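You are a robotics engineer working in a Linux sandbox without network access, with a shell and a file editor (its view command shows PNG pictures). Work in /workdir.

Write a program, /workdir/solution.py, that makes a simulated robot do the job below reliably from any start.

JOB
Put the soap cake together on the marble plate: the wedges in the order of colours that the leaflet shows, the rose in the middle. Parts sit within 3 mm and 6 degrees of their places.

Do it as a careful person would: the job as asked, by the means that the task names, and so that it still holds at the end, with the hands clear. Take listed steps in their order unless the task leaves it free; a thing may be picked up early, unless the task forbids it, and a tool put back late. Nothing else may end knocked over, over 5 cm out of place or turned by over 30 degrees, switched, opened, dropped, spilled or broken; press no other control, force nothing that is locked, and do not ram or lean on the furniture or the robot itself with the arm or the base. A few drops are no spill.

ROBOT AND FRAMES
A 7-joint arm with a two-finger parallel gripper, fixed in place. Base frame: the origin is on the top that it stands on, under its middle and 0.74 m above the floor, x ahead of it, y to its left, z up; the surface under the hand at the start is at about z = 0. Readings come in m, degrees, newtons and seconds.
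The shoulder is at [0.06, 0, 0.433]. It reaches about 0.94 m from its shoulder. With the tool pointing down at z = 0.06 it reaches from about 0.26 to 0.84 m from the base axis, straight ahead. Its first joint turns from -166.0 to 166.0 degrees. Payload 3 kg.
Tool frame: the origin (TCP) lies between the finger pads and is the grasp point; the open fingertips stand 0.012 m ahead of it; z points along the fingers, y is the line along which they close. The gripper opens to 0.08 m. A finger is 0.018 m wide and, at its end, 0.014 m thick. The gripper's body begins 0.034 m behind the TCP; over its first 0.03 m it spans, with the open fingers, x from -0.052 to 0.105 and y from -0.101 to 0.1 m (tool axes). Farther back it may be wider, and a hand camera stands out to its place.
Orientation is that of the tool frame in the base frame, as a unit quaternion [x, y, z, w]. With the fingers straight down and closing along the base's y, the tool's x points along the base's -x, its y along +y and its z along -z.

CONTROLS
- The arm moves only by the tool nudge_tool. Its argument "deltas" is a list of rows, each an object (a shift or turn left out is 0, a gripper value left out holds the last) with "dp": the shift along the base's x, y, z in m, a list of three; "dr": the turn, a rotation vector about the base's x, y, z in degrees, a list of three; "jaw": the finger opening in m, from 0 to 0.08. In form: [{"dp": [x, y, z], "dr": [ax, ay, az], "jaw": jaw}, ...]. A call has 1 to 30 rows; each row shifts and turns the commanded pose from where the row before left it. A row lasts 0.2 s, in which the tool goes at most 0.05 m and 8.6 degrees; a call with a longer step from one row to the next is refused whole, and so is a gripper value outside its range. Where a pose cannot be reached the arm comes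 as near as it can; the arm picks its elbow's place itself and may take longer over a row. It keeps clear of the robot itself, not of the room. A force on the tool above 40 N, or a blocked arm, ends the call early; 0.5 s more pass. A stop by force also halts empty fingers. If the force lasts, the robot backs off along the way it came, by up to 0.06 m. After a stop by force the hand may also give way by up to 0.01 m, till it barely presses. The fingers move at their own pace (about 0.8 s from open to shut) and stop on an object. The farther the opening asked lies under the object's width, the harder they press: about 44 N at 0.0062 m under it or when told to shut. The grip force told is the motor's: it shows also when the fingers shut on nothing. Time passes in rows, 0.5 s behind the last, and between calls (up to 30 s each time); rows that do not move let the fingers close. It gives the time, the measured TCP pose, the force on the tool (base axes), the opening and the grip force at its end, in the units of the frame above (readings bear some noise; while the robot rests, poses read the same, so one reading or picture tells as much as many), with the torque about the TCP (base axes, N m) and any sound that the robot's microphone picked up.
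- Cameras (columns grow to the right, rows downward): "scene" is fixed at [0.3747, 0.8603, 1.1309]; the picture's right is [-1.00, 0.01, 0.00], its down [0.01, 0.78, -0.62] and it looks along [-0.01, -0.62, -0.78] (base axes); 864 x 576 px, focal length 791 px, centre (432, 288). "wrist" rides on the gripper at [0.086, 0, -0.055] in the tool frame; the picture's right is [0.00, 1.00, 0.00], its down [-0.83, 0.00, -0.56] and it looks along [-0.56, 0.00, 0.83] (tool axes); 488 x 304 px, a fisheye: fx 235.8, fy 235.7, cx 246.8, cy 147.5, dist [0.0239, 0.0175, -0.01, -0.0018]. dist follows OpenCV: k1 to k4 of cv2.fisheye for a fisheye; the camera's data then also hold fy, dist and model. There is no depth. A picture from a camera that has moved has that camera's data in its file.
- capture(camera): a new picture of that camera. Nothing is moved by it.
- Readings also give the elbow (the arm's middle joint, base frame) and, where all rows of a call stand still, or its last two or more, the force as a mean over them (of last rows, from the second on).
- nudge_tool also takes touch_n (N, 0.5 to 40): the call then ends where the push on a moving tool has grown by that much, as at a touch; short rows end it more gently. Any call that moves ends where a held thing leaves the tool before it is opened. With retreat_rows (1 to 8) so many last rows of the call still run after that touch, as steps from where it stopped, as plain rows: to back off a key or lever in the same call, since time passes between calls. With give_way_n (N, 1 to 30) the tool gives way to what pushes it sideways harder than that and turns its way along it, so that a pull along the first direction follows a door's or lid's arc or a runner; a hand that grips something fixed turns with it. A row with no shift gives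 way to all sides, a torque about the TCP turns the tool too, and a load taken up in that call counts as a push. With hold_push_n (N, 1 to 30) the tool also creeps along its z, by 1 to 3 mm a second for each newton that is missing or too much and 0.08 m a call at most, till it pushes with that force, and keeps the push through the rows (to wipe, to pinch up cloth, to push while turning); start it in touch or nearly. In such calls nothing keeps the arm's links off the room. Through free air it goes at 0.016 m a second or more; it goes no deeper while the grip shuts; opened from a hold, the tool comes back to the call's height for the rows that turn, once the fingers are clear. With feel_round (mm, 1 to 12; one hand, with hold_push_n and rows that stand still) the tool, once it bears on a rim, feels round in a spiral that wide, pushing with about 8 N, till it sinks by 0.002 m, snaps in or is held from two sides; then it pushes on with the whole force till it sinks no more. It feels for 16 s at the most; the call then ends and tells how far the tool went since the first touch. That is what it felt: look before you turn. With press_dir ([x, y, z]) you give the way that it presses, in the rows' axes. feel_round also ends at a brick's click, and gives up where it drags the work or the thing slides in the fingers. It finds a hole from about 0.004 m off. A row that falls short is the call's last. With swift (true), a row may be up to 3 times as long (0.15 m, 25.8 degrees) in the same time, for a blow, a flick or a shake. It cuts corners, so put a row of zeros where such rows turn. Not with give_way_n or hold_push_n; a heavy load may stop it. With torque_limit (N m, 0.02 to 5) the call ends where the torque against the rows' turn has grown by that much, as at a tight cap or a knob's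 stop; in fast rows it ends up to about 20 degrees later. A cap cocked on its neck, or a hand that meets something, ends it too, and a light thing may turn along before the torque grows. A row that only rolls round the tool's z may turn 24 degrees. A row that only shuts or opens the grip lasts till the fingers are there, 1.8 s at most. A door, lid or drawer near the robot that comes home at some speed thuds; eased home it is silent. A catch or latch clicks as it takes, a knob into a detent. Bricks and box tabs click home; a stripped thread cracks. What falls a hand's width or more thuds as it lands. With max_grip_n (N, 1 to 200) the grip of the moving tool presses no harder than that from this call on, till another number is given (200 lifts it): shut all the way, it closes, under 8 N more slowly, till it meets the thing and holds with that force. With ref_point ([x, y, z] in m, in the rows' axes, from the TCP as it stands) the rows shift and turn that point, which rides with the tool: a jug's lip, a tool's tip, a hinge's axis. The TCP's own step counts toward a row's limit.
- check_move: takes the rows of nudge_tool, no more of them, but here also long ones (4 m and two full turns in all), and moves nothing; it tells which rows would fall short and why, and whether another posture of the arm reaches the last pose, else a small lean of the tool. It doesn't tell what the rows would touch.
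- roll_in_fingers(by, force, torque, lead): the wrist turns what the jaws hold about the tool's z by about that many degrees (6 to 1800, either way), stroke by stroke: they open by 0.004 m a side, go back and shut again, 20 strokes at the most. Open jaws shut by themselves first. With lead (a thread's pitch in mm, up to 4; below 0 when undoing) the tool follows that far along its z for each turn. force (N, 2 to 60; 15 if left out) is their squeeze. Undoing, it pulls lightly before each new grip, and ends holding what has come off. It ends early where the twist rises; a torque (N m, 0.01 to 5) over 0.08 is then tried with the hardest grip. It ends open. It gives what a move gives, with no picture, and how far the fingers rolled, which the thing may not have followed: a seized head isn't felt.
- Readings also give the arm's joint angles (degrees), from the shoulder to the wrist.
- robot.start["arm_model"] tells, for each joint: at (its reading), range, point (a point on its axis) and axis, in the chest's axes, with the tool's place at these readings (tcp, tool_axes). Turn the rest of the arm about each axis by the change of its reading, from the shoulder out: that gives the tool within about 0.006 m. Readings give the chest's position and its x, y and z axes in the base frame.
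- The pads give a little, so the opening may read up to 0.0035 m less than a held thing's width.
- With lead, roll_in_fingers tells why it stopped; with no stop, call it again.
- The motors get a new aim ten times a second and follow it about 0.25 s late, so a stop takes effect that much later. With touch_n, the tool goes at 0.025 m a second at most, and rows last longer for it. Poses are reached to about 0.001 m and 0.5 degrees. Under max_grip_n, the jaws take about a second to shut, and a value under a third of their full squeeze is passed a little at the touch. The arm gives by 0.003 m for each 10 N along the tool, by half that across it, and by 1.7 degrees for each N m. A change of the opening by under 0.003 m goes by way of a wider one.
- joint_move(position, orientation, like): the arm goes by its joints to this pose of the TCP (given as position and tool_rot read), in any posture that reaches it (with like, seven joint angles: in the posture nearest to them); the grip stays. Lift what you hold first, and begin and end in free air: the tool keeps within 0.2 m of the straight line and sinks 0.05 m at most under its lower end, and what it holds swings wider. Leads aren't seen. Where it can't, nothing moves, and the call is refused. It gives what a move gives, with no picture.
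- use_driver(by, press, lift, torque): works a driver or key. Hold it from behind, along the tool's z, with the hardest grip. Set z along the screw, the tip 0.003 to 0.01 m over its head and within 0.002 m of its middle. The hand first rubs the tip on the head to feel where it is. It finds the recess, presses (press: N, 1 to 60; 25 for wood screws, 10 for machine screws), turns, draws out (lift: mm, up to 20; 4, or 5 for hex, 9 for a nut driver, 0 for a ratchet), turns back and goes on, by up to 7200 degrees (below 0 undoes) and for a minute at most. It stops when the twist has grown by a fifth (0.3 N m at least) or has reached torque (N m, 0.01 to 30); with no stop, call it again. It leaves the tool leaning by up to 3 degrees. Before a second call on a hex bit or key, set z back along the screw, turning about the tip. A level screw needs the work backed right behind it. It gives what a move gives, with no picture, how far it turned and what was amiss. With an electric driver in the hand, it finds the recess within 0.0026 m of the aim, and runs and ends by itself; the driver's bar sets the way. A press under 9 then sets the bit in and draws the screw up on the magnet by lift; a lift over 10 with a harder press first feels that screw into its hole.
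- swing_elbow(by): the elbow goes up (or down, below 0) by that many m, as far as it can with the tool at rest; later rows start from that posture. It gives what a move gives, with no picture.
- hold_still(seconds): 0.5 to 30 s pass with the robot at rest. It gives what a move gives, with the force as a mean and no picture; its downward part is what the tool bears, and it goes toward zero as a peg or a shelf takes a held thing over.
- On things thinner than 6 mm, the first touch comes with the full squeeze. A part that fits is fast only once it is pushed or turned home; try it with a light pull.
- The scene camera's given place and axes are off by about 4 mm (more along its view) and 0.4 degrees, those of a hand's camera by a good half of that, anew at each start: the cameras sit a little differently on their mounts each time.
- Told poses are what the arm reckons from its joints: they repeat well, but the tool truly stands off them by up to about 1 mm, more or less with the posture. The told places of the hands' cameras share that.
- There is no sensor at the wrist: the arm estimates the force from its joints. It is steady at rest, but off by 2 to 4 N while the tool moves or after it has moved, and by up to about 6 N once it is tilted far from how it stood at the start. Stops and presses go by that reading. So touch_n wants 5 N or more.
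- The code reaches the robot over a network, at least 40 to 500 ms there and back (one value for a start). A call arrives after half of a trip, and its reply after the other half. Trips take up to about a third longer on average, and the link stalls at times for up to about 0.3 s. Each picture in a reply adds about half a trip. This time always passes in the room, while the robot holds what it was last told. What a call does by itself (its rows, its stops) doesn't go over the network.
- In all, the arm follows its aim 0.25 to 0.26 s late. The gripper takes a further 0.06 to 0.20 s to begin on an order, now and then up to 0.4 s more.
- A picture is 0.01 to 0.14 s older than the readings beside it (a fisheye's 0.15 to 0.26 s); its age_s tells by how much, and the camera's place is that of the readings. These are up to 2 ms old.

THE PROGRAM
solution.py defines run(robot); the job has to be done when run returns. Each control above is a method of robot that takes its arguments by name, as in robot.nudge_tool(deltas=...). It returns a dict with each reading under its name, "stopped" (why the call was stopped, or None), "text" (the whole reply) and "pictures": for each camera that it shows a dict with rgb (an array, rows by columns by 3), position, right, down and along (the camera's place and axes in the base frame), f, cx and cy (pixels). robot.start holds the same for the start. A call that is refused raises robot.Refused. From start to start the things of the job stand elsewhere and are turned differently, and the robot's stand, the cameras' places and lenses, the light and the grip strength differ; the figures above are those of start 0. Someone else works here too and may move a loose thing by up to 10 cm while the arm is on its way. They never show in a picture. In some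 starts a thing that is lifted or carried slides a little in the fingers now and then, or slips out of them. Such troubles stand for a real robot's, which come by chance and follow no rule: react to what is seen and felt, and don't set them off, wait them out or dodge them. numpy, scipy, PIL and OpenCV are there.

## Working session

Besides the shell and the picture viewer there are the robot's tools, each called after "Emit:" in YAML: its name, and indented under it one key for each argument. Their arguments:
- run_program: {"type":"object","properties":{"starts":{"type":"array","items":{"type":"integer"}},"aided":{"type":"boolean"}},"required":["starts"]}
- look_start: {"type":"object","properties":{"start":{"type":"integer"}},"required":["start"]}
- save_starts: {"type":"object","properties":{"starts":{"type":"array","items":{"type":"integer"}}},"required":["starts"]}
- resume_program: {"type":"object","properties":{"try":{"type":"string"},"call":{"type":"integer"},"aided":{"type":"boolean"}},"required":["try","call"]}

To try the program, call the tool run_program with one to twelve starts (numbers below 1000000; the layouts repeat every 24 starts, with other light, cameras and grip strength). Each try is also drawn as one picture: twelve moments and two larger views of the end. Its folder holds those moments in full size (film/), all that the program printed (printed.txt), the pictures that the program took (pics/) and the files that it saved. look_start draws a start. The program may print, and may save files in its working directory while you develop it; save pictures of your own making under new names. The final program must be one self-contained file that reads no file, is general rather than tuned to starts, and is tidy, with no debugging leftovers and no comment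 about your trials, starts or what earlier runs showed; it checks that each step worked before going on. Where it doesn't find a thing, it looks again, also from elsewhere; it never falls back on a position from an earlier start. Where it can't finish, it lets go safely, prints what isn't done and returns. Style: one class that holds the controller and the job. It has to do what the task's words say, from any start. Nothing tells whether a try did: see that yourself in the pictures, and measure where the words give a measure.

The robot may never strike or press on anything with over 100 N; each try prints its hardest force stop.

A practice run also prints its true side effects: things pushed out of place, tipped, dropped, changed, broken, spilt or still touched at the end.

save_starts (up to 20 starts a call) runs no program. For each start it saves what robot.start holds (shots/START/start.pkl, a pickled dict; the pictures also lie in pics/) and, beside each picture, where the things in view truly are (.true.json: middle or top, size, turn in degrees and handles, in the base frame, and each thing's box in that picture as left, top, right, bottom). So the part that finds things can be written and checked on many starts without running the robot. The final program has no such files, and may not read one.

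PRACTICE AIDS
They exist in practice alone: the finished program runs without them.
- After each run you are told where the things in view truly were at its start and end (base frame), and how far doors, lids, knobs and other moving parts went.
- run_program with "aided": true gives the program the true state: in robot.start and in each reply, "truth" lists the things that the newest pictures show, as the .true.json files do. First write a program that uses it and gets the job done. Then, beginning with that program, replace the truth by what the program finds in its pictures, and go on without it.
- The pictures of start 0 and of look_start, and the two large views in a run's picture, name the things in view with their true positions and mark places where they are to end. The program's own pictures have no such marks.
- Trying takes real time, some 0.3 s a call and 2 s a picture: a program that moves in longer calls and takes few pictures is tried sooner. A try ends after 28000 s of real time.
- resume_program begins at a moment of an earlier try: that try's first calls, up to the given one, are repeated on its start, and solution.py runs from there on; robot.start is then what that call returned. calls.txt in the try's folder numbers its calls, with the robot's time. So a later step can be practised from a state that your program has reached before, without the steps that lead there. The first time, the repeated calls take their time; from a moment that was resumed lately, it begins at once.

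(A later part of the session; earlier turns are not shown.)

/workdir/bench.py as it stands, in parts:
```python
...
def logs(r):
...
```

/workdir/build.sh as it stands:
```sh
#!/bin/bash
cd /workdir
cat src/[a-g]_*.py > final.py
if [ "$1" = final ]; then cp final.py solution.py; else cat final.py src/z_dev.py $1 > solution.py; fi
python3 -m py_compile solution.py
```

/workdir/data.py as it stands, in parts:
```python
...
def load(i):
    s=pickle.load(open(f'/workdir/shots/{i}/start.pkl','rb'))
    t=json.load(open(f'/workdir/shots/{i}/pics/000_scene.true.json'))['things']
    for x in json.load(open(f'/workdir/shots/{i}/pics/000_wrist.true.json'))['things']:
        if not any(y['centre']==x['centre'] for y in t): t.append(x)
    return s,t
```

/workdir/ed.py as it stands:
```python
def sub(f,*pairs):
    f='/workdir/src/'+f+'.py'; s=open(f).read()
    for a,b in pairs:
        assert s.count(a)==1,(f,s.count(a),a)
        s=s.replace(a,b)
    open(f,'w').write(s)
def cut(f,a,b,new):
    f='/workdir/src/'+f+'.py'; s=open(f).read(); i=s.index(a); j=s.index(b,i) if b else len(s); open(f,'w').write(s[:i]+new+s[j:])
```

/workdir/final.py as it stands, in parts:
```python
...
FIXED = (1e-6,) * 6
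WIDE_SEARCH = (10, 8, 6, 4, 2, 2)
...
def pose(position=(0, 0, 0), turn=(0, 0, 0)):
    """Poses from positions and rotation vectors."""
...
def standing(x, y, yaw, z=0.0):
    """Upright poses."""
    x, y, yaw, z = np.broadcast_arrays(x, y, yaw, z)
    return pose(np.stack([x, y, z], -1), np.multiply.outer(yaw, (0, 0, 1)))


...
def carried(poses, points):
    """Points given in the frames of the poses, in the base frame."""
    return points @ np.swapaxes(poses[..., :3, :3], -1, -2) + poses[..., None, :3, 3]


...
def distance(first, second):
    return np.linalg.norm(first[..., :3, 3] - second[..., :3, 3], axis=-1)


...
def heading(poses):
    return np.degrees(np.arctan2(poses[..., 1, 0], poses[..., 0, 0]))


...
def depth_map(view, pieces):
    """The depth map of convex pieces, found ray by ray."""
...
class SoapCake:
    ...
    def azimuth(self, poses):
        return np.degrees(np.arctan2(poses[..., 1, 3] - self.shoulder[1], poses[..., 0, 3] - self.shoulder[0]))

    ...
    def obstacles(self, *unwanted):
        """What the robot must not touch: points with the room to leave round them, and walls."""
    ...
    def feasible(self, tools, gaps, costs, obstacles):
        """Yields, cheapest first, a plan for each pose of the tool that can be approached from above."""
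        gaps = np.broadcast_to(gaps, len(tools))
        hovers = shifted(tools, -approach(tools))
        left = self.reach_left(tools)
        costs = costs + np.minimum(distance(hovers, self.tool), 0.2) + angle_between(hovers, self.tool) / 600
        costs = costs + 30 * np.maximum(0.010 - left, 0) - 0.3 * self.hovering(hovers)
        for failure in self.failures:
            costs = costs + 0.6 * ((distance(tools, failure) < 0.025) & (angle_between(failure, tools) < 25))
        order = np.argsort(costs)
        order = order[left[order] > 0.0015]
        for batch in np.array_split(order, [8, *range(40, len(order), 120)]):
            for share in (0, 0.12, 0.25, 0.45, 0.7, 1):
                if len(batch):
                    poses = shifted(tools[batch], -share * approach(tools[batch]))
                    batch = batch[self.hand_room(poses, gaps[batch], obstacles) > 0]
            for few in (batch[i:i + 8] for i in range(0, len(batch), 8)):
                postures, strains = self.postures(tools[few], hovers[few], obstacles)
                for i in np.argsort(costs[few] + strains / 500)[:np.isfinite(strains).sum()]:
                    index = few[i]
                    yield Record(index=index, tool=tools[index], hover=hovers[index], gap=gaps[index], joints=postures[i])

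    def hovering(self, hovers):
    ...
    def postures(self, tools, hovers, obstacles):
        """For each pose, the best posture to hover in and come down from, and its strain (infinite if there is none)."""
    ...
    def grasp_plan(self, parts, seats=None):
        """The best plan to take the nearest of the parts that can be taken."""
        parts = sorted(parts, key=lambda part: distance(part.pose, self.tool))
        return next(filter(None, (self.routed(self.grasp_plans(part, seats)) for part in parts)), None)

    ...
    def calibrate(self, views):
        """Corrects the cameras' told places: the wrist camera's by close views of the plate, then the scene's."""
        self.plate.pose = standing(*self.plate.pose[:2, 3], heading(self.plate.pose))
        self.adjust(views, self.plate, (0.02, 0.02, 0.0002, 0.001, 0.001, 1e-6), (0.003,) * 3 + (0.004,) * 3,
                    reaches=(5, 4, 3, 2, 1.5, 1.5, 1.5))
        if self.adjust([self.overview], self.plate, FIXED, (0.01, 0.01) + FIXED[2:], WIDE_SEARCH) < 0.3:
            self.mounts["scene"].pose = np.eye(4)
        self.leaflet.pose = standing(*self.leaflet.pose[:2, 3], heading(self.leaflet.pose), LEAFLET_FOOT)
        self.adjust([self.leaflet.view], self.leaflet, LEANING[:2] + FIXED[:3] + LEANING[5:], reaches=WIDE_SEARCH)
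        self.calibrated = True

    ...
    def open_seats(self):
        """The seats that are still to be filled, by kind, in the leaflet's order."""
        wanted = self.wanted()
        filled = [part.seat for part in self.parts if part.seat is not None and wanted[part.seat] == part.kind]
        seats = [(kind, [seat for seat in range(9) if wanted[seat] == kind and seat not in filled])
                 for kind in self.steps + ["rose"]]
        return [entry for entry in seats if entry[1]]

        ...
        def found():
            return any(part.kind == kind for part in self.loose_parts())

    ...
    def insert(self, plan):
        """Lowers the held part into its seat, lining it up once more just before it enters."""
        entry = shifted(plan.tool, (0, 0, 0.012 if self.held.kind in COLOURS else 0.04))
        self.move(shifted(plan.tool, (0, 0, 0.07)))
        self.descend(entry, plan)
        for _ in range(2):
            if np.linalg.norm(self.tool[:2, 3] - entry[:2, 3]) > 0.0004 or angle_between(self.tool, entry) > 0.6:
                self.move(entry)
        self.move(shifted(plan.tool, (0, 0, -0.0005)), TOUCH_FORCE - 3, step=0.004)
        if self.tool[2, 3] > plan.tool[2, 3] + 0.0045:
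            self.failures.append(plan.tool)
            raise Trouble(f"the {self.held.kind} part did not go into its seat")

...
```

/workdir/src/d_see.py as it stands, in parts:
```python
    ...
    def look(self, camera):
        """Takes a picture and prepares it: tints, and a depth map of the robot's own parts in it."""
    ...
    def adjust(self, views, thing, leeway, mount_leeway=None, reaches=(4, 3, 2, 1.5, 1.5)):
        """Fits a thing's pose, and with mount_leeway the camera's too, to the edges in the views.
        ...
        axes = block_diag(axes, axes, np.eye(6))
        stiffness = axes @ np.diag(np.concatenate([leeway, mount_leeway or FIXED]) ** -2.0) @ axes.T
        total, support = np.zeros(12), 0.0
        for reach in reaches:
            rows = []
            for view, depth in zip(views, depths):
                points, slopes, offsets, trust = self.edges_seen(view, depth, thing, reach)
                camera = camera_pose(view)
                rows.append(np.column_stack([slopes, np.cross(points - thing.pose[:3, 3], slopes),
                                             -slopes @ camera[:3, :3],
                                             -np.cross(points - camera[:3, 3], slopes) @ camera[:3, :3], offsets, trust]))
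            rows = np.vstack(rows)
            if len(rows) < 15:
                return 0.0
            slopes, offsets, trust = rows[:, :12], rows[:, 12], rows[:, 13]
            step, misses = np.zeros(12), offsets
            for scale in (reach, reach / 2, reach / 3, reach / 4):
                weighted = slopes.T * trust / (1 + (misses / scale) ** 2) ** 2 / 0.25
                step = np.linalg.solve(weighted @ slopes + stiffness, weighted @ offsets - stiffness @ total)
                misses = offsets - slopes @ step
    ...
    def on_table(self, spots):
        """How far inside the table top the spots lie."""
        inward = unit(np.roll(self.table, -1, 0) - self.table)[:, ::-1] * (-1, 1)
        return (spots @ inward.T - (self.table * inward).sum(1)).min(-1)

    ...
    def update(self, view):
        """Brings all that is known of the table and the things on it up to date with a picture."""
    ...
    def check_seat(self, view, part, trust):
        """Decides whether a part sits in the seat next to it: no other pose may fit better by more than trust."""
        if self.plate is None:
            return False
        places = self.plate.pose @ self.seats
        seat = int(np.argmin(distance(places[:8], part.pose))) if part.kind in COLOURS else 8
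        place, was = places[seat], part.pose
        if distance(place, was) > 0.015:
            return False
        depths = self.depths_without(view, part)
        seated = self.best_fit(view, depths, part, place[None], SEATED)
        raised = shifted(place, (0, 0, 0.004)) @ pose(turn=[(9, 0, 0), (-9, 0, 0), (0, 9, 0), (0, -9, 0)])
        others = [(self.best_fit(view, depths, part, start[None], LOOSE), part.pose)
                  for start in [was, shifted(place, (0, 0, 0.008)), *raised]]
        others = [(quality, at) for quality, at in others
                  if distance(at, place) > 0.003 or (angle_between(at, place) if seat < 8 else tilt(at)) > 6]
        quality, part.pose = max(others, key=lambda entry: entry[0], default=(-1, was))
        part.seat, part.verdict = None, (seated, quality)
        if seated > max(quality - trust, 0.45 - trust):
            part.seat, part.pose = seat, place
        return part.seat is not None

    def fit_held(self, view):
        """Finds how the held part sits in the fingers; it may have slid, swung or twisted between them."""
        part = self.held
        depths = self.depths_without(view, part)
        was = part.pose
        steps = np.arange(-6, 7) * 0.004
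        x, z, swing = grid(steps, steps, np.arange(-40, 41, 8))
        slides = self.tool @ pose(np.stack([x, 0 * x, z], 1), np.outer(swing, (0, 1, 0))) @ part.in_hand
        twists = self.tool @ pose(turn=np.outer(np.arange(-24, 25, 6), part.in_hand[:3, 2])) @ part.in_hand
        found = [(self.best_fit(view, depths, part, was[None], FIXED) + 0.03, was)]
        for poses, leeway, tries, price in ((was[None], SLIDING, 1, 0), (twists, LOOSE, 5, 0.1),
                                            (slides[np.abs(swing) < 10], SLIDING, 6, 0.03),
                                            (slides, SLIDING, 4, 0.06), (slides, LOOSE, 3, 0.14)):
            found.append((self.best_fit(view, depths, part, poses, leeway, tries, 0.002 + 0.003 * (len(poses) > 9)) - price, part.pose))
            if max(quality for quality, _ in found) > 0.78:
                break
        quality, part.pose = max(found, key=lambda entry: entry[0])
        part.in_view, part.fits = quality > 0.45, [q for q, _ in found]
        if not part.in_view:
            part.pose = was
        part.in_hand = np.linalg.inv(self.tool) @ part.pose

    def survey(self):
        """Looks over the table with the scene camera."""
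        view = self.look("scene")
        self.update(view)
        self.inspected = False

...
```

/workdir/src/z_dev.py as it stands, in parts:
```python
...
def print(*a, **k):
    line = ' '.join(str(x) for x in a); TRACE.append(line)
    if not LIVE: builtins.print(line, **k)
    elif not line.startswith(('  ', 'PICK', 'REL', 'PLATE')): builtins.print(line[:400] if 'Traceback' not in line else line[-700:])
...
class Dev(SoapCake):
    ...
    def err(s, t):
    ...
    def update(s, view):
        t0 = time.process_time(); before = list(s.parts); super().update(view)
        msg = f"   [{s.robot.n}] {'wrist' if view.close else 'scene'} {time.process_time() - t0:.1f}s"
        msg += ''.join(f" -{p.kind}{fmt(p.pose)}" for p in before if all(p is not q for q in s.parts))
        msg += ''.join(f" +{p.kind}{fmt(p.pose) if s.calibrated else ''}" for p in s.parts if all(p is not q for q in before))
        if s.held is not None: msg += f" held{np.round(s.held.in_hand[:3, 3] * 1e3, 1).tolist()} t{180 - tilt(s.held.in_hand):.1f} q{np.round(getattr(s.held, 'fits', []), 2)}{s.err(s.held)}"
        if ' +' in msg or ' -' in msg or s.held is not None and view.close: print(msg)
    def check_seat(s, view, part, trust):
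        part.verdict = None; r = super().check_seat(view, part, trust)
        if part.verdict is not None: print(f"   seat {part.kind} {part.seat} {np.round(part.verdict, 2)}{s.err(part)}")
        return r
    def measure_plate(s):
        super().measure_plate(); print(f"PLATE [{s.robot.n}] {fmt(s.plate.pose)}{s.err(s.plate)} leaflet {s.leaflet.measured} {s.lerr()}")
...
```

Emit:
run_program:
  starts: [48,49,50,51,52,53,54,55]
  aided: true

```text
start 48: the program ran to its end; ended at 635 s after 331 calls; force stops 0; side effects: none; picture: runs/025_start48/film.png
truly, at the start (base frame, m): marble plate middle [0.397, 0.016, 0.012], turned -135.0 degrees; pink soap wedge middle [0.181, 0.058, 0.029], turned 64.0 degrees; purple soap wedge middle [0.57, 0.097, 0.029], turned -139.0 degrees; yellow soap wedge middle [0.292, 0.192, 0.029], turned 123.0 degrees; black soap wedge middle [0.676, 0.275, 0.029], turned -78.0 degrees; pink soap wedge middle [0.478, 0.152, 0.029], turned 134.0 degrees; purple soap wedge middle [0.168, -0.177, 0.029], turned 58.0 degrees; yellow soap wedge middle [0.768, 0.063, 0.029], turned -96.0 degrees; black soap wedge middle [0.271, -0.226, 0.029], turned 153.0 degrees; soap rose middle [0.43, 0.297, 0.036], turned 18.0 degrees; soap cake leaflet middle [0.555, -0.139, 0.133], turned -133.0 degrees
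truly, at the end (base frame, m): marble plate middle [0.397, 0.016, 0.012], turned -135.0 degrees; pink soap wedge middle [0.433, -0.02, 0.045], turned -45.0 degrees; purple soap wedge middle [0.449, 0.016, 0.045], turned 0.0 degrees; yellow soap wedge middle [0.434, 0.053, 0.045], turned 45.0 degrees; black soap wedge middle [0.396, -0.036, 0.045], turned -89.0 degrees; pink soap wedge middle [0.359, 0.053, 0.045], turned 135.0 degrees; purple soap wedge middle [0.345, 0.016, 0.045], turned 180.0 degrees; yellow soap wedge middle [0.36, -0.02, 0.045], turned -135.0 degrees; black soap wedge middle [0.396, 0.069, 0.045], turned 90.0 degrees; soap rose middle [0.397, 0.017, 0.052], turned 3.0 degrees; soap cake leaflet middle [0.555, -0.139, 0.133], turned -133.0 degrees
The cake is put together.
END [] cpu 121 mount [ 84.    0.5 -55. ]

start 49: the program ran to its end; ended at 651 s after 301 calls; force stops 0; side effects: none; picture: runs/025_start49/film.png
truly, at the start (base frame, m): marble plate middle [0.542, 0.135, 0.012], turned -4.0 degrees; pink soap wedge middle [0.587, -0.048, 0.029], turned -172.0 degrees; purple soap wedge middle [0.233, 0.244, 0.029], turned 124.0 degrees; yellow soap wedge middle [0.57, -0.151, 0.029], turned -96.0 degrees; black soap wedge middle [0.44, -0.115, 0.029], turned 32.0 degrees; pink soap wedge middle [0.352, 0.045, 0.029], turned 166.0 degrees; purple soap wedge middle [0.776, 0.267, 0.029], turned 88.0 degrees; yellow soap wedge middle [0.738, 0.124, 0.029], turned 16.0 degrees; black soap wedge middle [0.908, 0.061, 0.029], turned -89.0 degrees; soap rose middle [0.255, -0.007, 0.036], turned -126.0 degrees
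truly, at the end (base frame, m): marble plate middle [0.542, 0.135, 0.012], turned -4.0 degrees; pink soap wedge middle [0.537, 0.083, 0.045], turned -95.0 degrees; purple soap wedge middle [0.576, 0.096, 0.045], turned -49.0 degrees; yellow soap wedge middle [0.489, 0.139, 0.045], turned 176.0 degrees; black soap wedge middle [0.581, 0.17, 0.045], turned 40.0 degrees; pink soap wedge middle [0.545, 0.187, 0.045], turned 86.0 degrees; purple soap wedge middle [0.507, 0.174, 0.045], turned 131.0 degrees; yellow soap wedge middle [0.594, 0.13, 0.045], turned -5.0 degrees; black soap wedge middle [0.502, 0.101, 0.045], turned -140.0 degrees; soap rose middle [0.542, 0.134, 0.052], turned -130.0 degrees; soap cake leaflet middle [0.507, 0.367, 0.133], turned 1.0 degrees
Looking again: the part slipped out of the fingers.
The cake is put together.
END [] cpu 95 mount [ 82.3  -0.8 -52.7]

start 50: the program ran to its end; ended at 474 s after 254 calls; force stops 0; side effects: none; picture: runs/025_start50/film.png
truly, at the start (base frame, m): marble plate middle [0.547, 0.239, 0.012], turned 14.0 degrees; pink soap wedge middle [0.795, 0.205, 0.029], turned 174.0 degrees; purple soap wedge middle [0.246, 0.399, 0.029], turned -31.0 degrees; yellow soap wedge middle [0.718, 0.159, 0.029], turned 71.0 degrees; black soap wedge middle [0.363, 0.31, 0.029], turned 12.0 degrees; pink soap wedge middle [0.24, 0.125, 0.029], turned 65.0 degrees; purple soap wedge middle [0.657, 0.056, 0.029], turned -118.0 degrees; yellow soap wedge middle [0.444, 0.066, 0.029], turned -45.0 degrees; black soap wedge middle [0.905, 0.155, 0.029], turned 3.0 degrees; soap rose middle [0.292, -0.042, 0.036], turned -120.0 degrees; soap cake leaflet middle [0.533, 0.484, 0.133], turned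 0.0 degrees
truly, at the end (base frame, m): marble plate middle [0.547, 0.239, 0.012], turned 14.0 degrees; pink soap wedge middle [0.535, 0.289, 0.045], turned 104.0 degrees; purple soap wedge middle [0.502, 0.266, 0.045], turned 149.0 degrees; yellow soap wedge middle [0.598, 0.251, 0.045], turned 15.0 degrees; black soap wedge middle [0.574, 0.284, 0.045], turned 59.0 degrees; pink soap wedge middle [0.56, 0.188, 0.045], turned -76.0 degrees; purple soap wedge middle [0.592, 0.212, 0.045], turned -31.0 degrees; yellow soap wedge middle [0.497, 0.226, 0.045], turned -165.0 degrees; black soap wedge middle [0.52, 0.194, 0.045], turned -121.0 degrees; soap rose middle [0.548, 0.238, 0.052], turned -106.0 degrees; soap cake leaflet middle [0.533, 0.484, 0.133], turned 0.0 degrees
Looking again: the part slipped out of the fingers.
The cake is put together.
END [] cpu 74 mount [ 84.5  -1.2 -53.6]

start 51: the program ran to its end; ended at 502 s after 273 calls; force stops 0; side effects: none; picture: runs/025_start51/film.png
truly, at the start (base frame, m): marble plate middle [0.43, -0.303, 0.012], turned -177.0 degrees; pink soap wedge middle [0.252, -0.272, 0.029], turned 129.0 degrees; purple soap wedge middle [0.824, -0.218, 0.029], turned 88.0 degrees; yellow soap wedge middle [0.366, -0.095, 0.029], turned 121.0 degrees; black soap wedge middle [0.717, -0.32, 0.029], turned -80.0 degrees; pink soap wedge middle [0.723, -0.121, 0.029], turned 61.0 degrees; purple soap wedge middle [0.087, -0.235, 0.029], turned -58.0 degrees; yellow soap wedge middle [0.631, -0.255, 0.029], turned -144.0 degrees; black soap wedge middle [0.184, -0.417, 0.029], turned 2.0 degrees; soap rose middle [0.53, -0.146, 0.036], turned -8.0 degrees; soap cake leaflet middle [0.457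, -0.542, 0.133], turned -180.0 degrees
truly, at the end (base frame, m): marble plate middle [0.43, -0.303, 0.012], turned -177.0 degrees; pink soap wedge middle [0.433, -0.355, 0.045], turned -88.0 degrees; purple soap wedge middle [0.392, -0.268, 0.045], turned 138.0 degrees; yellow soap wedge middle [0.378, -0.307, 0.045], turned -177.0 degrees; black soap wedge middle [0.395, -0.342, 0.045], turned -132.0 degrees; pink soap wedge middle [0.428, -0.251, 0.045], turned 93.0 degrees; purple soap wedge middle [0.469, -0.339, 0.045], turned -42.0 degrees; yellow soap wedge middle [0.483, -0.301, 0.045], turned 3.0 degrees; black soap wedge middle [0.465, -0.264, 0.045], turned 48.0 degrees; soap rose middle [0.431, -0.304, 0.052], turned -5.0 degrees; soap cake leaflet middle [0.457, -0.542, 0.133], turned -180.0 degrees
Looking again: the arm did not go the planned way.
The cake is put together.
END [] cpu 89 mount [ 85.2  -1.3 -54.5]

start 52: the program ran to its end; ended at 467 s after 251 calls; force stops 0; side effects: none; picture: runs/025_start52/film.png
truly, at the start (base frame, m): marble plate middle [0.247, 0.45, 0.012], turned -88.0 degrees; pink soap wedge middle [0.255, 0.064, 0.029], turned -85.0 degrees; purple soap wedge middle [0.094, 0.707, 0.029], turned 162.0 degrees; yellow soap wedge middle [0.254, 0.156, 0.029], turned -137.0 degrees; black soap wedge middle [0.196, 0.605, 0.029], turned 71.0 degrees; pink soap wedge middle [0.2, 0.759, 0.029], turned -135.0 degrees; purple soap wedge middle [0.287, 0.249, 0.029], turned 26.0 degrees; yellow soap wedge middle [0.092, 0.578, 0.029], turned -161.0 degrees; black soap wedge middle [0.179, 0.284, 0.029], turned -53.0 degrees; soap rose middle [0.365, 0.72, 0.036], turned -111.0 degrees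; soap cake leaflet middle [0.527, 0.45, 0.133], turned -90.0 degrees
truly, at the end (base frame, m): marble plate middle [0.247, 0.45, 0.012], turned -88.0 degrees; pink soap wedge middle [0.299, 0.452, 0.045], turned 2.0 degrees; purple soap wedge middle [0.21, 0.413, 0.045], turned -133.0 degrees; yellow soap wedge middle [0.249, 0.399, 0.045], turned -89.0 degrees; black soap wedge middle [0.209, 0.487, 0.045], turned 136.0 degrees; pink soap wedge middle [0.195, 0.449, 0.045], turned -179.0 degrees; purple soap wedge middle [0.282, 0.488, 0.045], turned 47.0 degrees; yellow soap wedge middle [0.246, 0.503, 0.045], turned 92.0 degrees; black soap wedge middle [0.285, 0.415, 0.045], turned -43.0 degrees; soap rose middle [0.247, 0.449, 0.052], turned -120.0 degrees; soap cake leaflet middle [0.527, 0.45, 0.133], turned -90.0 degrees
Looking again: the black part did not go into its seat.
The cake is put together.
END [] cpu 82 mount [ 83.3   1.1 -55. ]

start 53: the program ran to its end; ended at 660 s after 302 calls; force stops 0; side effects: none; picture: runs/025_start53/film.png
truly, at the start (base frame, m): marble plate middle [0.459, 0.396, 0.012], turned 43.0 degrees; pink soap wedge middle [0.613, 0.656, 0.029], turned -89.0 degrees; purple soap wedge middle [0.369, 0.149, 0.029], turned -120.0 degrees; yellow soap wedge middle [0.632, 0.504, 0.029], turned -116.0 degrees; black soap wedge middle [0.271, 0.039, 0.029], turned -91.0 degrees; pink soap wedge middle [0.263, 0.352, 0.029], turned -126.0 degrees; purple soap wedge middle [0.61, 0.239, 0.029], turned 162.0 degrees; yellow soap wedge middle [0.339, 0.259, 0.029], turned -176.0 degrees; black soap wedge middle [0.727, 0.488, 0.029], turned -48.0 degrees; soap rose middle [0.565, 0.103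, 0.036], turned 131.0 degrees; soap cake leaflet middle [0.264, 0.585, 0.133], turned 45.0 degrees
truly, at the end (base frame, m): marble plate middle [0.459, 0.396, 0.012], turned 43.0 degrees; pink soap wedge middle [0.425, 0.435, 0.045], turned 133.0 degrees; purple soap wedge middle [0.512, 0.395, 0.045], turned -2.0 degrees; yellow soap wedge middle [0.42, 0.361, 0.045], turned -138.0 degrees; black soap wedge middle [0.457, 0.345, 0.045], turned -92.0 degrees; pink soap wedge middle [0.495, 0.358, 0.045], turned -48.0 degrees; purple soap wedge middle [0.408, 0.398, 0.045], turned 177.0 degrees; yellow soap wedge middle [0.497, 0.432, 0.045], turned 42.0 degrees; black soap wedge middle [0.462, 0.449, 0.045], turned 87.0 degrees; soap rose middle [0.46, 0.397, 0.052], turned 134.0 degrees; soap cake leaflet middle [0.264, 0.585, 0.133], turned 45.0 degrees
Looking again: the part slipped out of the fingers.
The cake is put together.
END [] cpu 91 mount [ 83.1   1.5 -52.3]

start 54: the program ran to its end; ended at 585 s after 292 calls; force stops 0; side effects: none; picture: runs/025_start54/film.png
truly, at the start (base frame, m): marble plate middle [0.166, 0.321, 0.012], turned 129.0 degrees; pink soap wedge middle [0.411, 0.428, 0.029], turned -121.0 degrees; purple soap wedge middle [0.175, 0.644, 0.029], turned 168.0 degrees; yellow soap wedge middle [0.403, 0.22, 0.029], turned -79.0 degrees; black soap wedge middle [0.234, 0.569, 0.029], turned -96.0 degrees; pink soap wedge middle [0.363, 0.606, 0.029], turned 13.0 degrees; purple soap wedge middle [0.101, 0.523, 0.029], turned -161.0 degrees; yellow soap wedge middle [0.311, 0.691, 0.029], turned -98.0 degrees; black soap wedge middle [0.373, 0.068, 0.029], turned 1.0 degrees; soap rose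 middle [0.16, 0.749, 0.036], turned -81.0 degrees; soap cake leaflet middle [0.568, 0.396, 0.133], turned -90.0 degrees
truly, at the end (base frame, m): marble plate middle [0.166, 0.321, 0.012], turned 129.0 degrees; pink soap wedge middle [0.218, 0.315, 0.045], turned -5.0 degrees; purple soap wedge middle [0.126, 0.288, 0.045], turned -141.0 degrees; yellow soap wedge middle [0.171, 0.374, 0.045], turned 85.0 degrees; black soap wedge middle [0.2, 0.281, 0.045], turned -51.0 degrees; pink soap wedge middle [0.114, 0.326, 0.045], turned 174.0 degrees; purple soap wedge middle [0.206, 0.353, 0.045], turned 39.0 degrees; yellow soap wedge middle [0.161, 0.269, 0.045], turned -96.0 degrees; black soap wedge middle [0.133, 0.361, 0.045], turned 130.0 degrees; soap rose middle [0.166, 0.321, 0.052], turned -77.0 degrees; soap cake leaflet middle [0.568, 0.396, 0.133], turned -90.0 degrees
The cake is put together.
END [] cpu 86 mount [ 85.   -1.  -53.7]

start 55: the program ran to its end; ended at 596 s after 281 calls; force stops 0; side effects: none; picture: runs/025_start55/film.png
truly, at the start (base frame, m): marble plate middle [0.571, 0.072, 0.012], turned 179.0 degrees; pink soap wedge middle [0.357, 0.068, 0.029], turned -42.0 degrees; purple soap wedge middle [0.82, 0.135, 0.029], turned 116.0 degrees; yellow soap wedge middle [0.256, 0.015, 0.029], turned -66.0 degrees; black soap wedge middle [0.825, -0.131, 0.029], turned 140.0 degrees; pink soap wedge middle [0.872, -0.027, 0.029], turned 70.0 degrees; purple soap wedge middle [0.421, 0.162, 0.029], turned -89.0 degrees; yellow soap wedge middle [0.73, 0.106, 0.029], turned -166.0 degrees; black soap wedge middle [0.191, 0.229, 0.029], turned -89.0 degrees; soap rose middle [0.7, 0.241, 0.036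], turned 76.0 degrees; soap cake leaflet middle [0.507, -0.174, 0.133], turned -180.0 degrees
truly, at the end (base frame, m): marble plate middle [0.571, 0.072, 0.012], turned 179.0 degrees; pink soap wedge middle [0.57, 0.02, 0.045], turned -91.0 degrees; purple soap wedge middle [0.534, 0.109, 0.045], turned 134.0 degrees; yellow soap wedge middle [0.624, 0.072, 0.045], turned -1.0 degrees; black soap wedge middle [0.534, 0.036, 0.045], turned -136.0 degrees; pink soap wedge middle [0.572, 0.125, 0.045], turned 89.0 degrees; purple soap wedge middle [0.607, 0.034, 0.045], turned -46.0 degrees; yellow soap wedge middle [0.519, 0.073, 0.045], turned 179.0 degrees; black soap wedge middle [0.609, 0.108, 0.045], turned 44.0 degrees; soap rose middle [0.572, 0.072, 0.052], turned 75.0 degrees; soap cake leaflet middle [0.507, -0.174, 0.133], turned -180.0 degrees
The cake is put together.
END [] cpu 93 mount [ 84.7  -0.6 -53. ]
```

```bash
cd /workdir; grep -n -B6 -A6 "planned way" runs/025_start51/trace.txt | cut -c1-260; echo; grep -n -B6 -A8 "did not go into" runs/025_start52/trace.txt | cut -c1-220; python3 slides.py 025 2>&1 | grep -v "lifts" | cut -c1-200
```

```text
11-   [53] wrist 1.5s held[-0.5, 0.0, 31.6] t0.7 q[0.86 0.88] err[1.1, 0.1, 0.2] 0.0d T0
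12-   in 6 off [-0.1  0.2  0.6]
13-REL [58] pink (0.4287,-0.2506,0.0161 h92.9 t0.2) F=[0.1, -0.5, -0.8] clock 107.7
14-   seat pink 6 [0.84 0.75] err[0.0, 0.4, -0.4] -0.0d T0
15-PICK [66] purple (0.0884,-0.2352,-0.0004 h-57.1 t0.1) err[1.4, -0.2, -0.4] 0.9d T0 tilt 20 seat=False open 0.060 q=[-111, 9, 23, 170, 49, 18, -168]
16-   gap 0.0479 in hand[11.5, -0.0, 32.4]
17:Looking again: the arm did not go the planned way.
18-   [76] scene 0.3s held[11.5, -0.0, 32.4] t20.0 q[] err[2.2, 0.5, 0.0] -0.0d T4
19-   [77] wrist 1.6s held[10.5, 0.0, 32.4] t18.0 q[0.79 0.83] err[2.0, 0.6, 0.3] -0.0d T4
20-   [81] wrist 0.5s held[10.5, 0.0, 32.4] t18.0 q[0.82 0.79] err[0.7, 1.1, 0.1] 0.3d T2
21-REL [83] purple (0.5506,-0.0204,0.0004 h-60.2 t0.1) F=[-1.4, 2.3, 2.0] clock 157.9
22-PICK [90] purple (0.5491,-0.0211,-0.0004 h-59.9 t0.0) err[0.1, 0.9, -0.4] 0.1d T0 tilt 0 seat=True open 0.060 q=[-3, 26, 0, 137, -2, 16, -32]
23-   gap 0.0479 in hand[-0.3, -0.0, 32.5]

44-REL [187] black (0.2844,0.4144,0.0200 h-43.6 t0.4) F=[1.4, 0.2, -1.9] clock 356.6
45-   seat black 1 [0.7  0.52] err[-0.4, -0.7, 0.0] -0.6d T0
46-PICK [194] black (0.1953,0.6061,-0.0004 h70.8 t0.1) err[-0.8, 1.1, -0.4] -0.2d T0 tilt 0 seat=True open 0.060 q=[69, 40, 8, 109, -10, 31, -77]
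47-   gap 0.0478 in hand[0.3, -0.0, 31.9]
48-   [205] wrist 1.4s held[-0.5, -0.1, 31.5] t1.2 q[0.74 0.93] err[-0.6, -0.4, -0.1] 0.2d T0
49-   in 5 off [-0.3  0.   5. ]
50:Looking again: the black part did not go into its seat.
51-   [212] scene 0.1s held[-0.5, -0.1, 31.5] t1.2 q[0.74 0.93] err[-0.2, -0.2, -0.2] 0.1d T2
52-   [213] wrist 1.3s held[-0.5, -0.1, 31.5] t1.2 q[0.95 0.91] err[-0.2, -0.2, -0.2] 0.1d T2
53-   in 5 off [-0.5  0.6  4.3]
54-REL [216] black (0.2083,0.4866,0.0204 h136.1 t0.3) F=[0.5, -2.1, -0.2] clock 409.1
55-   seat black 5 [0.91 0.95] err[-0.3, -0.8, 0.3] 0.4d T0
56-PICK [224] rose (0.3663,0.7205,0.0006 h0.0 t0.0) err[1.3, 0.5, 0.6] 111.0d T0 tilt 0 seat=True open 0.053 q=[66, 66, 2, 54, -2, 60, -157]
57-   gap 0.0394 in hand[-0.2, 0.0, 64.2]
58-   [236] wrist 0.8s held[-0.2, 0.0, 64.2] t0.0 q[0.95 0.92] err[1.0, 1.0, 0.6] 111.3d T0
/workdir/slides.py:17: RuntimeWarning: invalid value encountered in arccos
  rel=M.T@(x['centre']-p)*1e3; tl=np.degrees(np.arccos(-M[2,2]))
runs/025_start50 190 joint_move SLIP black soap wedge [0.5519 0.0403 0.1568] -> [0.543, 0.027, 0.029] 0
runs/025_start53 53 joint_move slide pink soap wedge [-17.8  -5.1  27.2] -> [-13.   -4.5  27.9] tilt 0 -> 48 tool 28 z 0.2023 [-1.5, -0.2, 1.0]
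runs/025_start53 54 joint_move slide pink soap wedge [-13.   -4.5  27.9] -> [-10.4  -5.8  28.7] tilt 48 -> 42 tool 28 z 0.1998 [-1.1, 0.1, 0.0]
```

```bash
cd /workdir && cat > t35.py <<'E'
import pickle,sys,numpy as np
r,a,b=sys.argv[1],int(sys.argv[2]),int(sys.argv[3])
log=pickle.load(open(f'runs/{r}/log.pkl','rb'))
for n in range(a,b+1):
    nm,k,rep=log[n]
    if isinstance(rep,str): print(n,nm,'REFUSED',rep[:150]); continue
    if nm=='capture': continue
    print(n,nm,len(k.get('deltas',[])),k.get('touch_n'),rep['position'],rep['wrist_force'],rep['finger_gap'],(rep['stopped'] or '')[:70], (np.round(k['like']).astype(int).tolist(),np.round(rep['joint angles']).astype(int).tolist()) if 'like' in k else '')
E
python3 t35.py 025_start52 183 188; python3 t35.py 025_start52 206 217; python3 t35.py 025_start51 73 80; grep -h "   in " runs/02[45]*/trace.txt | sed 's/.*\[//; s/\]//' | awk '{print $3}' | sort -n | uniq -c | tr '\n' ';'
```

```text
183 nudge_tool 4 None [0.2854, 0.4154, 0.142] [-1.7, -2.6, -0.2] 0.0478  
185 nudge_tool 5 None [0.2855, 0.4148, 0.1171] [1.5, 0.0, -0.3] 0.0478  
186 nudge_tool 6 10.0 [0.2848, 0.4151, 0.0586] [0.3, -0.4, -1.2] 0.0478  
187 nudge_tool 7 7.0 [0.2846, 0.4147, 0.0508] [1.4, 0.2, -1.9] 0.0478 stopped in row 5: the force on the tool changed by as much as was aske 
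188 nudge_tool 1 None [0.2846, 0.4147, 0.0508] [1.2, 0.4, -0.6] 0.0558  
206 nudge_tool 5 None [0.2093, 0.4863, 0.1176] [2.9, -1.7, -1.3] 0.0478  
207 nudge_tool 6 10.0 [0.2093, 0.4872, 0.0601] [0.7, 0.3, 0.1] 0.0478  
208 nudge_tool 4 None [0.2098, 0.4863, 0.0598] [0.6, 0.7, -0.7] 0.0478  
209 nudge_tool 4 None [0.2086, 0.487, 0.0605] [0.2, -1.0, -0.8] 0.0478  
210 nudge_tool 7 7.0 [0.2089, 0.4865, 0.0529] [0.7, -0.8, -1.1] 0.0478 stopped in row 4: the force on the tool changed by as much as was aske 
211 nudge_tool 7 None [0.2077, 0.4857, 0.1293] [1.7, -1.3, 0.2] 0.0478  
214 nudge_tool 4 None [0.2095, 0.4858, 0.1181] [0.3, -1.5, 1.6] 0.0478  
215 nudge_tool 6 10.0 [0.209, 0.4864, 0.0596] [1.4, -2.2, -0.1] 0.0478  
216 nudge_tool 7 7.0 [0.2083, 0.4867, 0.0519] [0.5, -2.1, -0.2] 0.0478 stopped in row 4: the force on the tool changed by as much as was aske 
217 nudge_tool 1 None [0.2083, 0.4867, 0.0519] [0.7, -1.8, 0.1] 0.0558  
73 nudge_tool 4 None [0.0884, -0.2348, 0.0338] [-2.8, 0.8, -0.6] 0.0479  
74 nudge_tool 8 None [0.0741, -0.243, 0.1286] [-1.9, 0.0, -2.1] 0.0479  
75 joint_move 0 None [0.0876, -0.2632, 0.1654] [-1.0, -0.2, -2.3] 0.0479  ([-136, -1, 50, 170, 52, 26, -169], [-111, -1, 25, 170, 50, 26, -168])
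78 joint_move 0 None [0.314, -0.2737, 0.1446] [-1.8, 0.7, -3.2] 0.0479  ([-72, 14, 24, 158, 18, 9, -100], [-72, 14, 24, 158, 19, 9, -100])
79 joint_move 0 None [0.5367, -0.0278, 0.1294] [-1.3, 0.7, -2.0] 0.0479  ([-33, 30, 22, 147, -14, -8, -31], [-33, 30, 24, 147, -6, -7, -37])
80 nudge_tool 4 None [0.5367, -0.0279, 0.1292] [-1.7, 0.1, -2.7] 0.0479  
      1 -0.8;      2 -0.7;      1 -0.5;      2 -0.4;      5 -0.3;      5 -0.2;      7 -0.1;      7 -0.;      3 0.;     11 0.1;     11 0.2;     14 0.3;     14 0.4;     12 0.5;      7 0.6;      3 0.7;      2 0.8;      1 1.;      2 1.9;      1 2.9;      1 3.1;      1 3.7;      1 3.9;      1 4.;      1 4.3;      1 4.5;      1 5.;
```

```bash
cd /workdir && for f in runs/02[2456]*/trace.txt; do awk -v f=$(dirname $f | cut -c6-) '/wrist.*held/{h=$0} /^   in /{l=$0; s=$0; sub(/.*\[/,"",s); sub(/\]/,"",s); split(s,a," "); if (a[3]>1.5) {getline r; getline q; sub(/.*held/,"held",h); print f, l, substr(r,1,18), h, q}}' $f; done | cut -c1-250
```

```text
022_start24    in 5 off [0.5 0.4 4.5] REL [262] black (0 held[-0.6, -0.0, 40.7] t1.1 q[0.73 0.86] err[-0.8, 0.6, -0.3] 0.2d T0    seat black 5 [0.88 0.6 ] err[0.3, 0.5, 0.5] 0.1d T0
024_start29    in 1 off [ 0.1 -0.3  1.9] REL [265] black (0 held[0.5, -0.1, 30.1] t1.9 q[0.53 0.88] err[1.3, 0.7, 2.3] 0.3d T0    seat black 1 [0.85 0.78] err[0.3, 0.8, 0.3] 0.5d T0
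024_start31    in 1 off [ 0.3 -0.4  3.9] REL [197] black (0 held[-0.9, 0.1, 31.4] t0.8 q[0.81 0.97] err[-0.3, 0.2, 0.7] -0.7d T0    seat black 1 [0.88 0.71] err[0.9, 0.5, -0.2] -0.5d T0
024_start33    in 5 off [-0.5 -0.3  3.7] REL [245] black (0 held[-0.9, -0.0, 31.2] t1.2 q[0.93 0.95] err[-1.3, 0.1, 0.2] 0.3d T0    seat black 5 [0.85 0.77] err[-0.9, 0.3, -0.4] 1.5d T0
024_start35    in 5 off [-0.5  0.4  1.9] REL [212] black (0 held[-0.1, -0.0, 31.8] t0.3 q[0.96 0.95] err[-0.4, -1.0, -0.7] 0.1d T0    seat black 5 [0.86 0.56] err[0.2, -1.5, 0.4] 0.4d T0
025_start52    in 4 off [-0.9  1.1  2.9] REL [142] yellow ( held[-1.1, -0.1, 32.4] t0.1 q[0.73 0.88] err[-0.9, -0.3, 0.2] 0.2d T0    seat yellow 4 [0.93 0.68] err[0.7, -0.5, 0.3] -0.6d T0
025_start52    in 1 off [-0.6 -0.3  4. ] REL [187] black (0 held[-0.8, 0.1, 30.8] t0.5 q[0.84 0.91] err[0.1, -0.1, 0.2] 0.1d T0    seat black 1 [0.7  0.52] err[-0.4, -0.7, 0.0] -0.6d T0
025_start52    in 5 off [-0.3  0.   5. ] Looking again: the held[-0.5, -0.1, 31.5] t1.2 q[0.74 0.93] err[-0.6, -0.4, -0.1] 0.2d T0    [212] scene 0.1s held[-0.5, -0.1, 31.5] t1.2 q[0.74 0.93] err[-0.2, -0.2, -0.2] 0.1d T2
025_start52    in 5 off [-0.5  0.6  4.3] REL [216] black (0 held[-0.5, -0.1, 31.5] t1.2 q[0.95 0.91] err[-0.2, -0.2, -0.2] 0.1d T2    seat black 5 [0.91 0.95] err[-0.3, -0.8, 0.3] 0.4d T0
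025_start53    in 7 off [0.4 0.3 3.1] REL [134] purple ( held[-0.7, -0.2, 32.5] t0.1 q[0.81 0.87] err[0.3, -0.5, -0.2] 0.2d T0    seat purple 7 [0.89 0.67] err[0.1, -1.3, -0.7] -0.9d T0
025_start53    in 5 off [0.1 0.1 4.5] REL [221] black (0 held[-1.0, -0.1, 33.2] t0.1 q[0.79 0.93] err[-0.4, 0.2, -1.2] 0.1d T0    seat black 5 [0.89 0.6 ] err[0.9, 0.2, -0.4] -0.9d T0
```

```bash
cd /workdir && cat > lint.py <<'E'
import ast,re,collections
src=open('final.py').read(); tree=ast.parse(src)
for i,l in enumerate(src.splitlines(),1):
    if len(l)>120: print('long',i,len(l),l.strip()[:150])
words=collections.Counter(re.findall(r'[A-Za-z_]\w*',src))
for n in ast.walk(tree):
    if isinstance(n,(ast.FunctionDef,ast.ClassDef)) and words[n.name]<2: print('unused def',n.name)
    if isinstance(n,ast.Attribute) and isinstance(n.ctx,ast.Store):
        if not any(isinstance(m,ast.Attribute) and m.attr==n.attr and isinstance(m.ctx,ast.Load) for m in ast.walk(tree)): print('unused attr',n.attr)
    if isinstance(n,ast.Call) and getattr(n.func,'id','')=='Record':
        for k in n.keywords:
            if not any(isinstance(m,ast.Attribute) and m.attr==k.arg and isinstance(m.ctx,ast.Load) for m in ast.walk(tree)): print('unused field',k.arg)
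    if isinstance(n,ast.FunctionDef):
        st={m.id for m in ast.walk(n) if isinstance(m,ast.Name) and isinstance(m.ctx,ast.Store)}|{a.arg for a in n.args.args}
        ld={m.id for m in ast.walk(n) if isinstance(m,ast.Name) and isinstance(m.ctx,ast.Load)}
        for x in st-ld-{'_','self'}: print('unused local',n.name,x)
for n in tree.body:
    if isinstance(n,ast.Assign) and words[n.targets[0].id]<2: print('unused const',n.targets[0].id)
    if isinstance(n,(ast.Import,ast.ImportFrom)):
        for a in n.names:
            if words[a.asname or a.name]<2: print('unused import',a.name)
print(len(src.splitlines()),'lines')
E
python3 lint.py
```

```text
long 268 126 poses.append(frame @ pose(np.outer(lifts, (0, 0, -1)) + (offset, (low + high) / 2, 0), np.outer(tips, (0, 1, 0))))
long 576 124 clouds.append((carried(thing.pose, self.shapes[thing.kind].cloud), measured if thing.measured else guessed))
long 673 128 view.layers[key] = depth_map(view, [carried(thing.pose, s.corners) for s in self.shapes[thing.kind].solids])
long 735 122 -np.cross(points - camera[:3, 3], slopes) @ camera[:3, :3], offsets, trust]))
long 1087 136 found.append((self.best_fit(view, depths, part, poses, leeway, tries, 0.002 + 0.003 * (len(poses) > 9)) - price, part.pose))
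long 1133 122 yield Record(index=index, tool=tools[index], hover=hovers[index], gap=gaps[index], joints=postures[i])
long 1139 121 """For each pose, the best posture to hover in and come down from, and its strain (infinite if there is none)."""
long 1150 127 costs = np.abs(high[:, [2, 4]]).sum(1) + 5 * np.maximum(20 - slack, 0).sum(1) + 0.3 * np.abs(high - self.joints).max(1)
unused def __init__
unused attr verdict
unused attr fits
1673 lines
```

```bash
cd /workdir && PYTHONPATH=/workdir python3 - <<'E'
from ed import *
sub('a_head',
("""            poses.append(frame @ pose(np.outer(lifts, (0, 0, -1)) + (offset, (low + high) / 2, 0), np.outer(tips, (0, 1, 0))))
""","""            places = np.outer(lifts, (0, 0, -1)) + (offset, (low + high) / 2, 0)
            poses.append(frame @ pose(places, np.outer(tips, (0, 1, 0))))
"""))
sub('c_kin',
("""                clouds.append((carried(thing.pose, self.shapes[thing.kind].cloud), measured if thing.measured else guessed))
""","""                points = carried(thing.pose, self.shapes[thing.kind].cloud)
                clouds.append((points, measured if thing.measured else guessed))
"""))
sub('d_see',
("""                    view.layers[key] = depth_map(view, [carried(thing.pose, s.corners) for s in self.shapes[thing.kind].solids])
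""","""                    pieces = [carried(thing.pose, piece.corners) for piece in self.shapes[thing.kind].solids]
                    view.layers[key] = depth_map(view, pieces)
"""),
("""                rows.append(np.column_stack([slopes, np.cross(points - thing.pose[:3, 3], slopes),
                                             -slopes @ camera[:3, :3],
                                             -np.cross(points - camera[:3, 3], slopes) @ camera[:3, :3], offsets, trust]))
""","""                about_thing, about_camera = (np.cross(points - at[:3, 3], slopes) for at in (thing.pose, camera))
                rows.append(np.column_stack([slopes, about_thing, -slopes @ camera[:3, :3],
                                             -about_camera @ camera[:3, :3], offsets, trust]))
"""),
("""            found.append((self.best_fit(view, depths, part, poses, leeway, tries, 0.002 + 0.003 * (len(poses) > 9)) - price, part.pose))
""","""            apart = 0.002 if poses is twists else 0.005
            found.append((self.best_fit(view, depths, part, poses, leeway, tries, apart) - price, part.pose))
"""),
("""        part.in_view, part.fits = quality > 0.45, [q for q, _ in found]
""","""        part.in_view = quality > 0.45
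"""),
("""        part.seat, part.verdict = None, (seated, quality)
""","""        part.seat = None
"""),
("""        view = self.look("scene")
        self.update(view)
""","""        self.update(self.look("scene"))
"""))
sub('e_plan',
("""                    index = few[i]
                    yield Record(index=index, tool=tools[index], hover=hovers[index], gap=gaps[index], joints=postures[i])
""","""                    n = few[i]
                    yield Record(index=n, tool=tools[n], hover=hovers[n], gap=gaps[n], joints=postures[i])
"""),
('''"""For each pose, the best posture to hover in and come down from, and its strain (infinite if there is none)."""''',
 '''"""For each pose, the best posture to hover in and come down from, and its strain (infinite if none)."""'''),
("""        costs = np.abs(high[:, [2, 4]]).sum(1) + 5 * np.maximum(20 - slack, 0).sum(1) + 0.3 * np.abs(high - self.joints).max(1)
""","""        costs = np.abs(high[:, [2, 4]]).sum(1) + 5 * np.maximum(20 - slack, 0).sum(1)
        costs += 0.3 * np.abs(high - self.joints).max(1)
"""))
sub('g_job',
("""        if self.adjust([self.overview], self.plate, FIXED, (0.01, 0.01) + FIXED[2:], WIDE_SEARCH) < 0.3:
""","""        overview = self.overview or self.leaflet.view
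        if self.adjust([overview], self.plate, FIXED, (0.01, 0.01) + FIXED[2:], WIDE_SEARCH) < 0.3:
"""),
("plan.tool[2, 3] + 0.0045:","plan.tool[2, 3] + 0.0055:"))
sub('z_dev',
(""" q{np.round(getattr(s.held, 'fits', []), 2)}""",""),
("""        part.verdict = None; r = super().check_seat(view, part, trust)
        if part.verdict is not None: print(f"   seat {part.kind} {part.seat} {np.round(part.verdict, 2)}{s.err(part)}")
""","""        s.qs = []; r = super().check_seat(view, part, trust)
        if s.qs: print(f"   seat {part.kind} {part.seat} {np.round(s.qs, 2)}{s.err(part)}")
"""),
("""    def measure_plate(s):""","""    qs = []
    def best_fit(s, *a, **k):
        q = super().best_fit(*a, **k); s.qs = s.qs[-20:] + [q]; return q
    def measure_plate(s):"""))
E
./build.sh && python3 lint.py
```

```text
unused def __init__
1678 lines
```

```bash
cd /workdir && cat > t36.py <<'E'
import sys,time
from bench import *
rng=np.random.default_rng(int(sys.argv[1])); runs=sys.argv[3:]
for r in runs:
    log,S,job=logs(r); n=[n for n in sorted(S) if pickle.loads(S[n])['plate_measured']][0]
    for k in range(int(sys.argv[2])):
        job.__dict__.update(pickle.loads(S[n]))
        part=[p for p in job.parts if p.kind==('rose' if k%5==4 else 'pink')][0]
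        obs=job.obstacles(part)
        while True:
            a,rad=rng.uniform(-np.pi,np.pi),rng.choice([rng.uniform(.17,.3),rng.uniform(.3,.8),rng.uniform(.8,.91)]); xy=rad*np.array([np.cos(a),np.sin(a)])
            low=obs.points[obs.points[:,2]<0.075]
            if job.on_table(xy)>0.05 and np.linalg.norm(low[:,:2]-xy,axis=1).min()>0.035 and np.linalg.norm(xy-job.shoulder[:2])<0.865 and not(-0.23<xy[0]<0.165 and -0.15<xy[1]<0.225):
                l=np.linalg.inv(job.leaflet.pose)@[*xy,0,1]
                if not(abs(l[0])<.24 and l[1]>-.03): break
        part.pose=standing(*xy,rng.uniform(0,360)); part.measured=True
        seats=dict(job.open_seats())[part.kind]; t=time.time()
        p=job.grasp_plan([part],seats); q=p or job.grasp_plan([part])
        near=min(distance(part.pose,o.pose) for o in job.parts if o is not part)
        if not q: print(r,'NONE',part.kind,xy.round(3),round(float(heading(part.pose)-job.azimuth(part.pose))%360),'reach',np.linalg.norm(xy-job.shoulder[:2]).round(3),'near',near.round(3),'plate',distance(part.pose,job.plate.pose).round(3),'leaf',l[:2].round(3),f'{time.time()-t:.0f}s',flush=True)
    print(r,'done',flush=True)
E
(timeout 560 python3 t36.py 1 40 025_start48 025_start49 025_start50 025_start51 024_start33 > o1.txt 2>&1 &) ; timeout 560 python3 t36.py 2 40 025_start52 025_start53 025_start54 025_start55 024_start35 > o2.txt 2>&1; sleep 15; cat o1.txt o2.txt
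```

```text
025_start48 done
025_start49 NONE rose [0.805 0.368] 16 reach 0.831 near 0.1 plate 0.352 leaf [0.296 0.09 ] 1s
025_start49 done
025_start50 done
025_start51 done
Traceback (most recent call last):
  File "/workdir/t36.py", line 17, in <module>
    seats=dict(job.open_seats())[part.kind]; t=time.time()
               ~~~~~~~~~~~~~~^^
  File "<string>", line 1458, in open_seats
TypeError: unsupported operand type(s) for +: 'NoneType' and 'list'
025_start52 done
025_start53 NONE pink [-0.062  0.249] 6 reach 0.277 near 0.339 plate 0.543 leaf [-0.477  0.087] 3s
025_start53 NONE pink [-0.11   0.265] 94 reach 0.315 near 0.381 plate 0.586 leaf [-0.5    0.132] 3s
025_start53 done
025_start54 NONE pink [0.564 0.645] 311 reach 0.819 near 0.266 plate 0.513 leaf [-0.25   0.092] 1s
025_start54 done
025_start55 NONE pink [-0.003 -0.175] 315 reach 0.186 near 0.332 plate 0.625 leaf [0.508 0.092] 3s
025_start55 NONE pink [ 0.222 -0.157] 288 reach 0.226 near 0.179 plate 0.417 leaf [0.282 0.074] 47s
025_start55 NONE rose [ 0.218 -0.162] 311 reach 0.226 near 0.186 plate 0.424 leaf [0.287 0.08 ] 53s
025_start55 NONE pink [ 0.001 -0.172] 239 reach 0.182 near 0.327 plate 0.621 leaf [0.504 0.089] 4s
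025_start55 NONE rose [ 0.126 -0.186] 222 reach 0.197 near 0.247 plate 0.514 leaf [0.378 0.103] 7s
025_start55 NONE pink [ 0.213 -0.137] 302 reach 0.205 near 0.163 plate 0.415 leaf [0.292 0.054] 55s
025_start55 NONE pink [ 0.014 -0.172] 149 reach 0.178 near 0.316 plate 0.608 leaf [0.49  0.089] 4s
025_start55 NONE pink [ 0.198 -0.168] 65 reach 0.218 near 0.198 plate 0.444 leaf [0.306 0.086] 53s
025_start55 done
024_start35 done
```

```bash
cd /workdir && ./build.sh final && cmp final.py solution.py && echo same
```

```text
same
```

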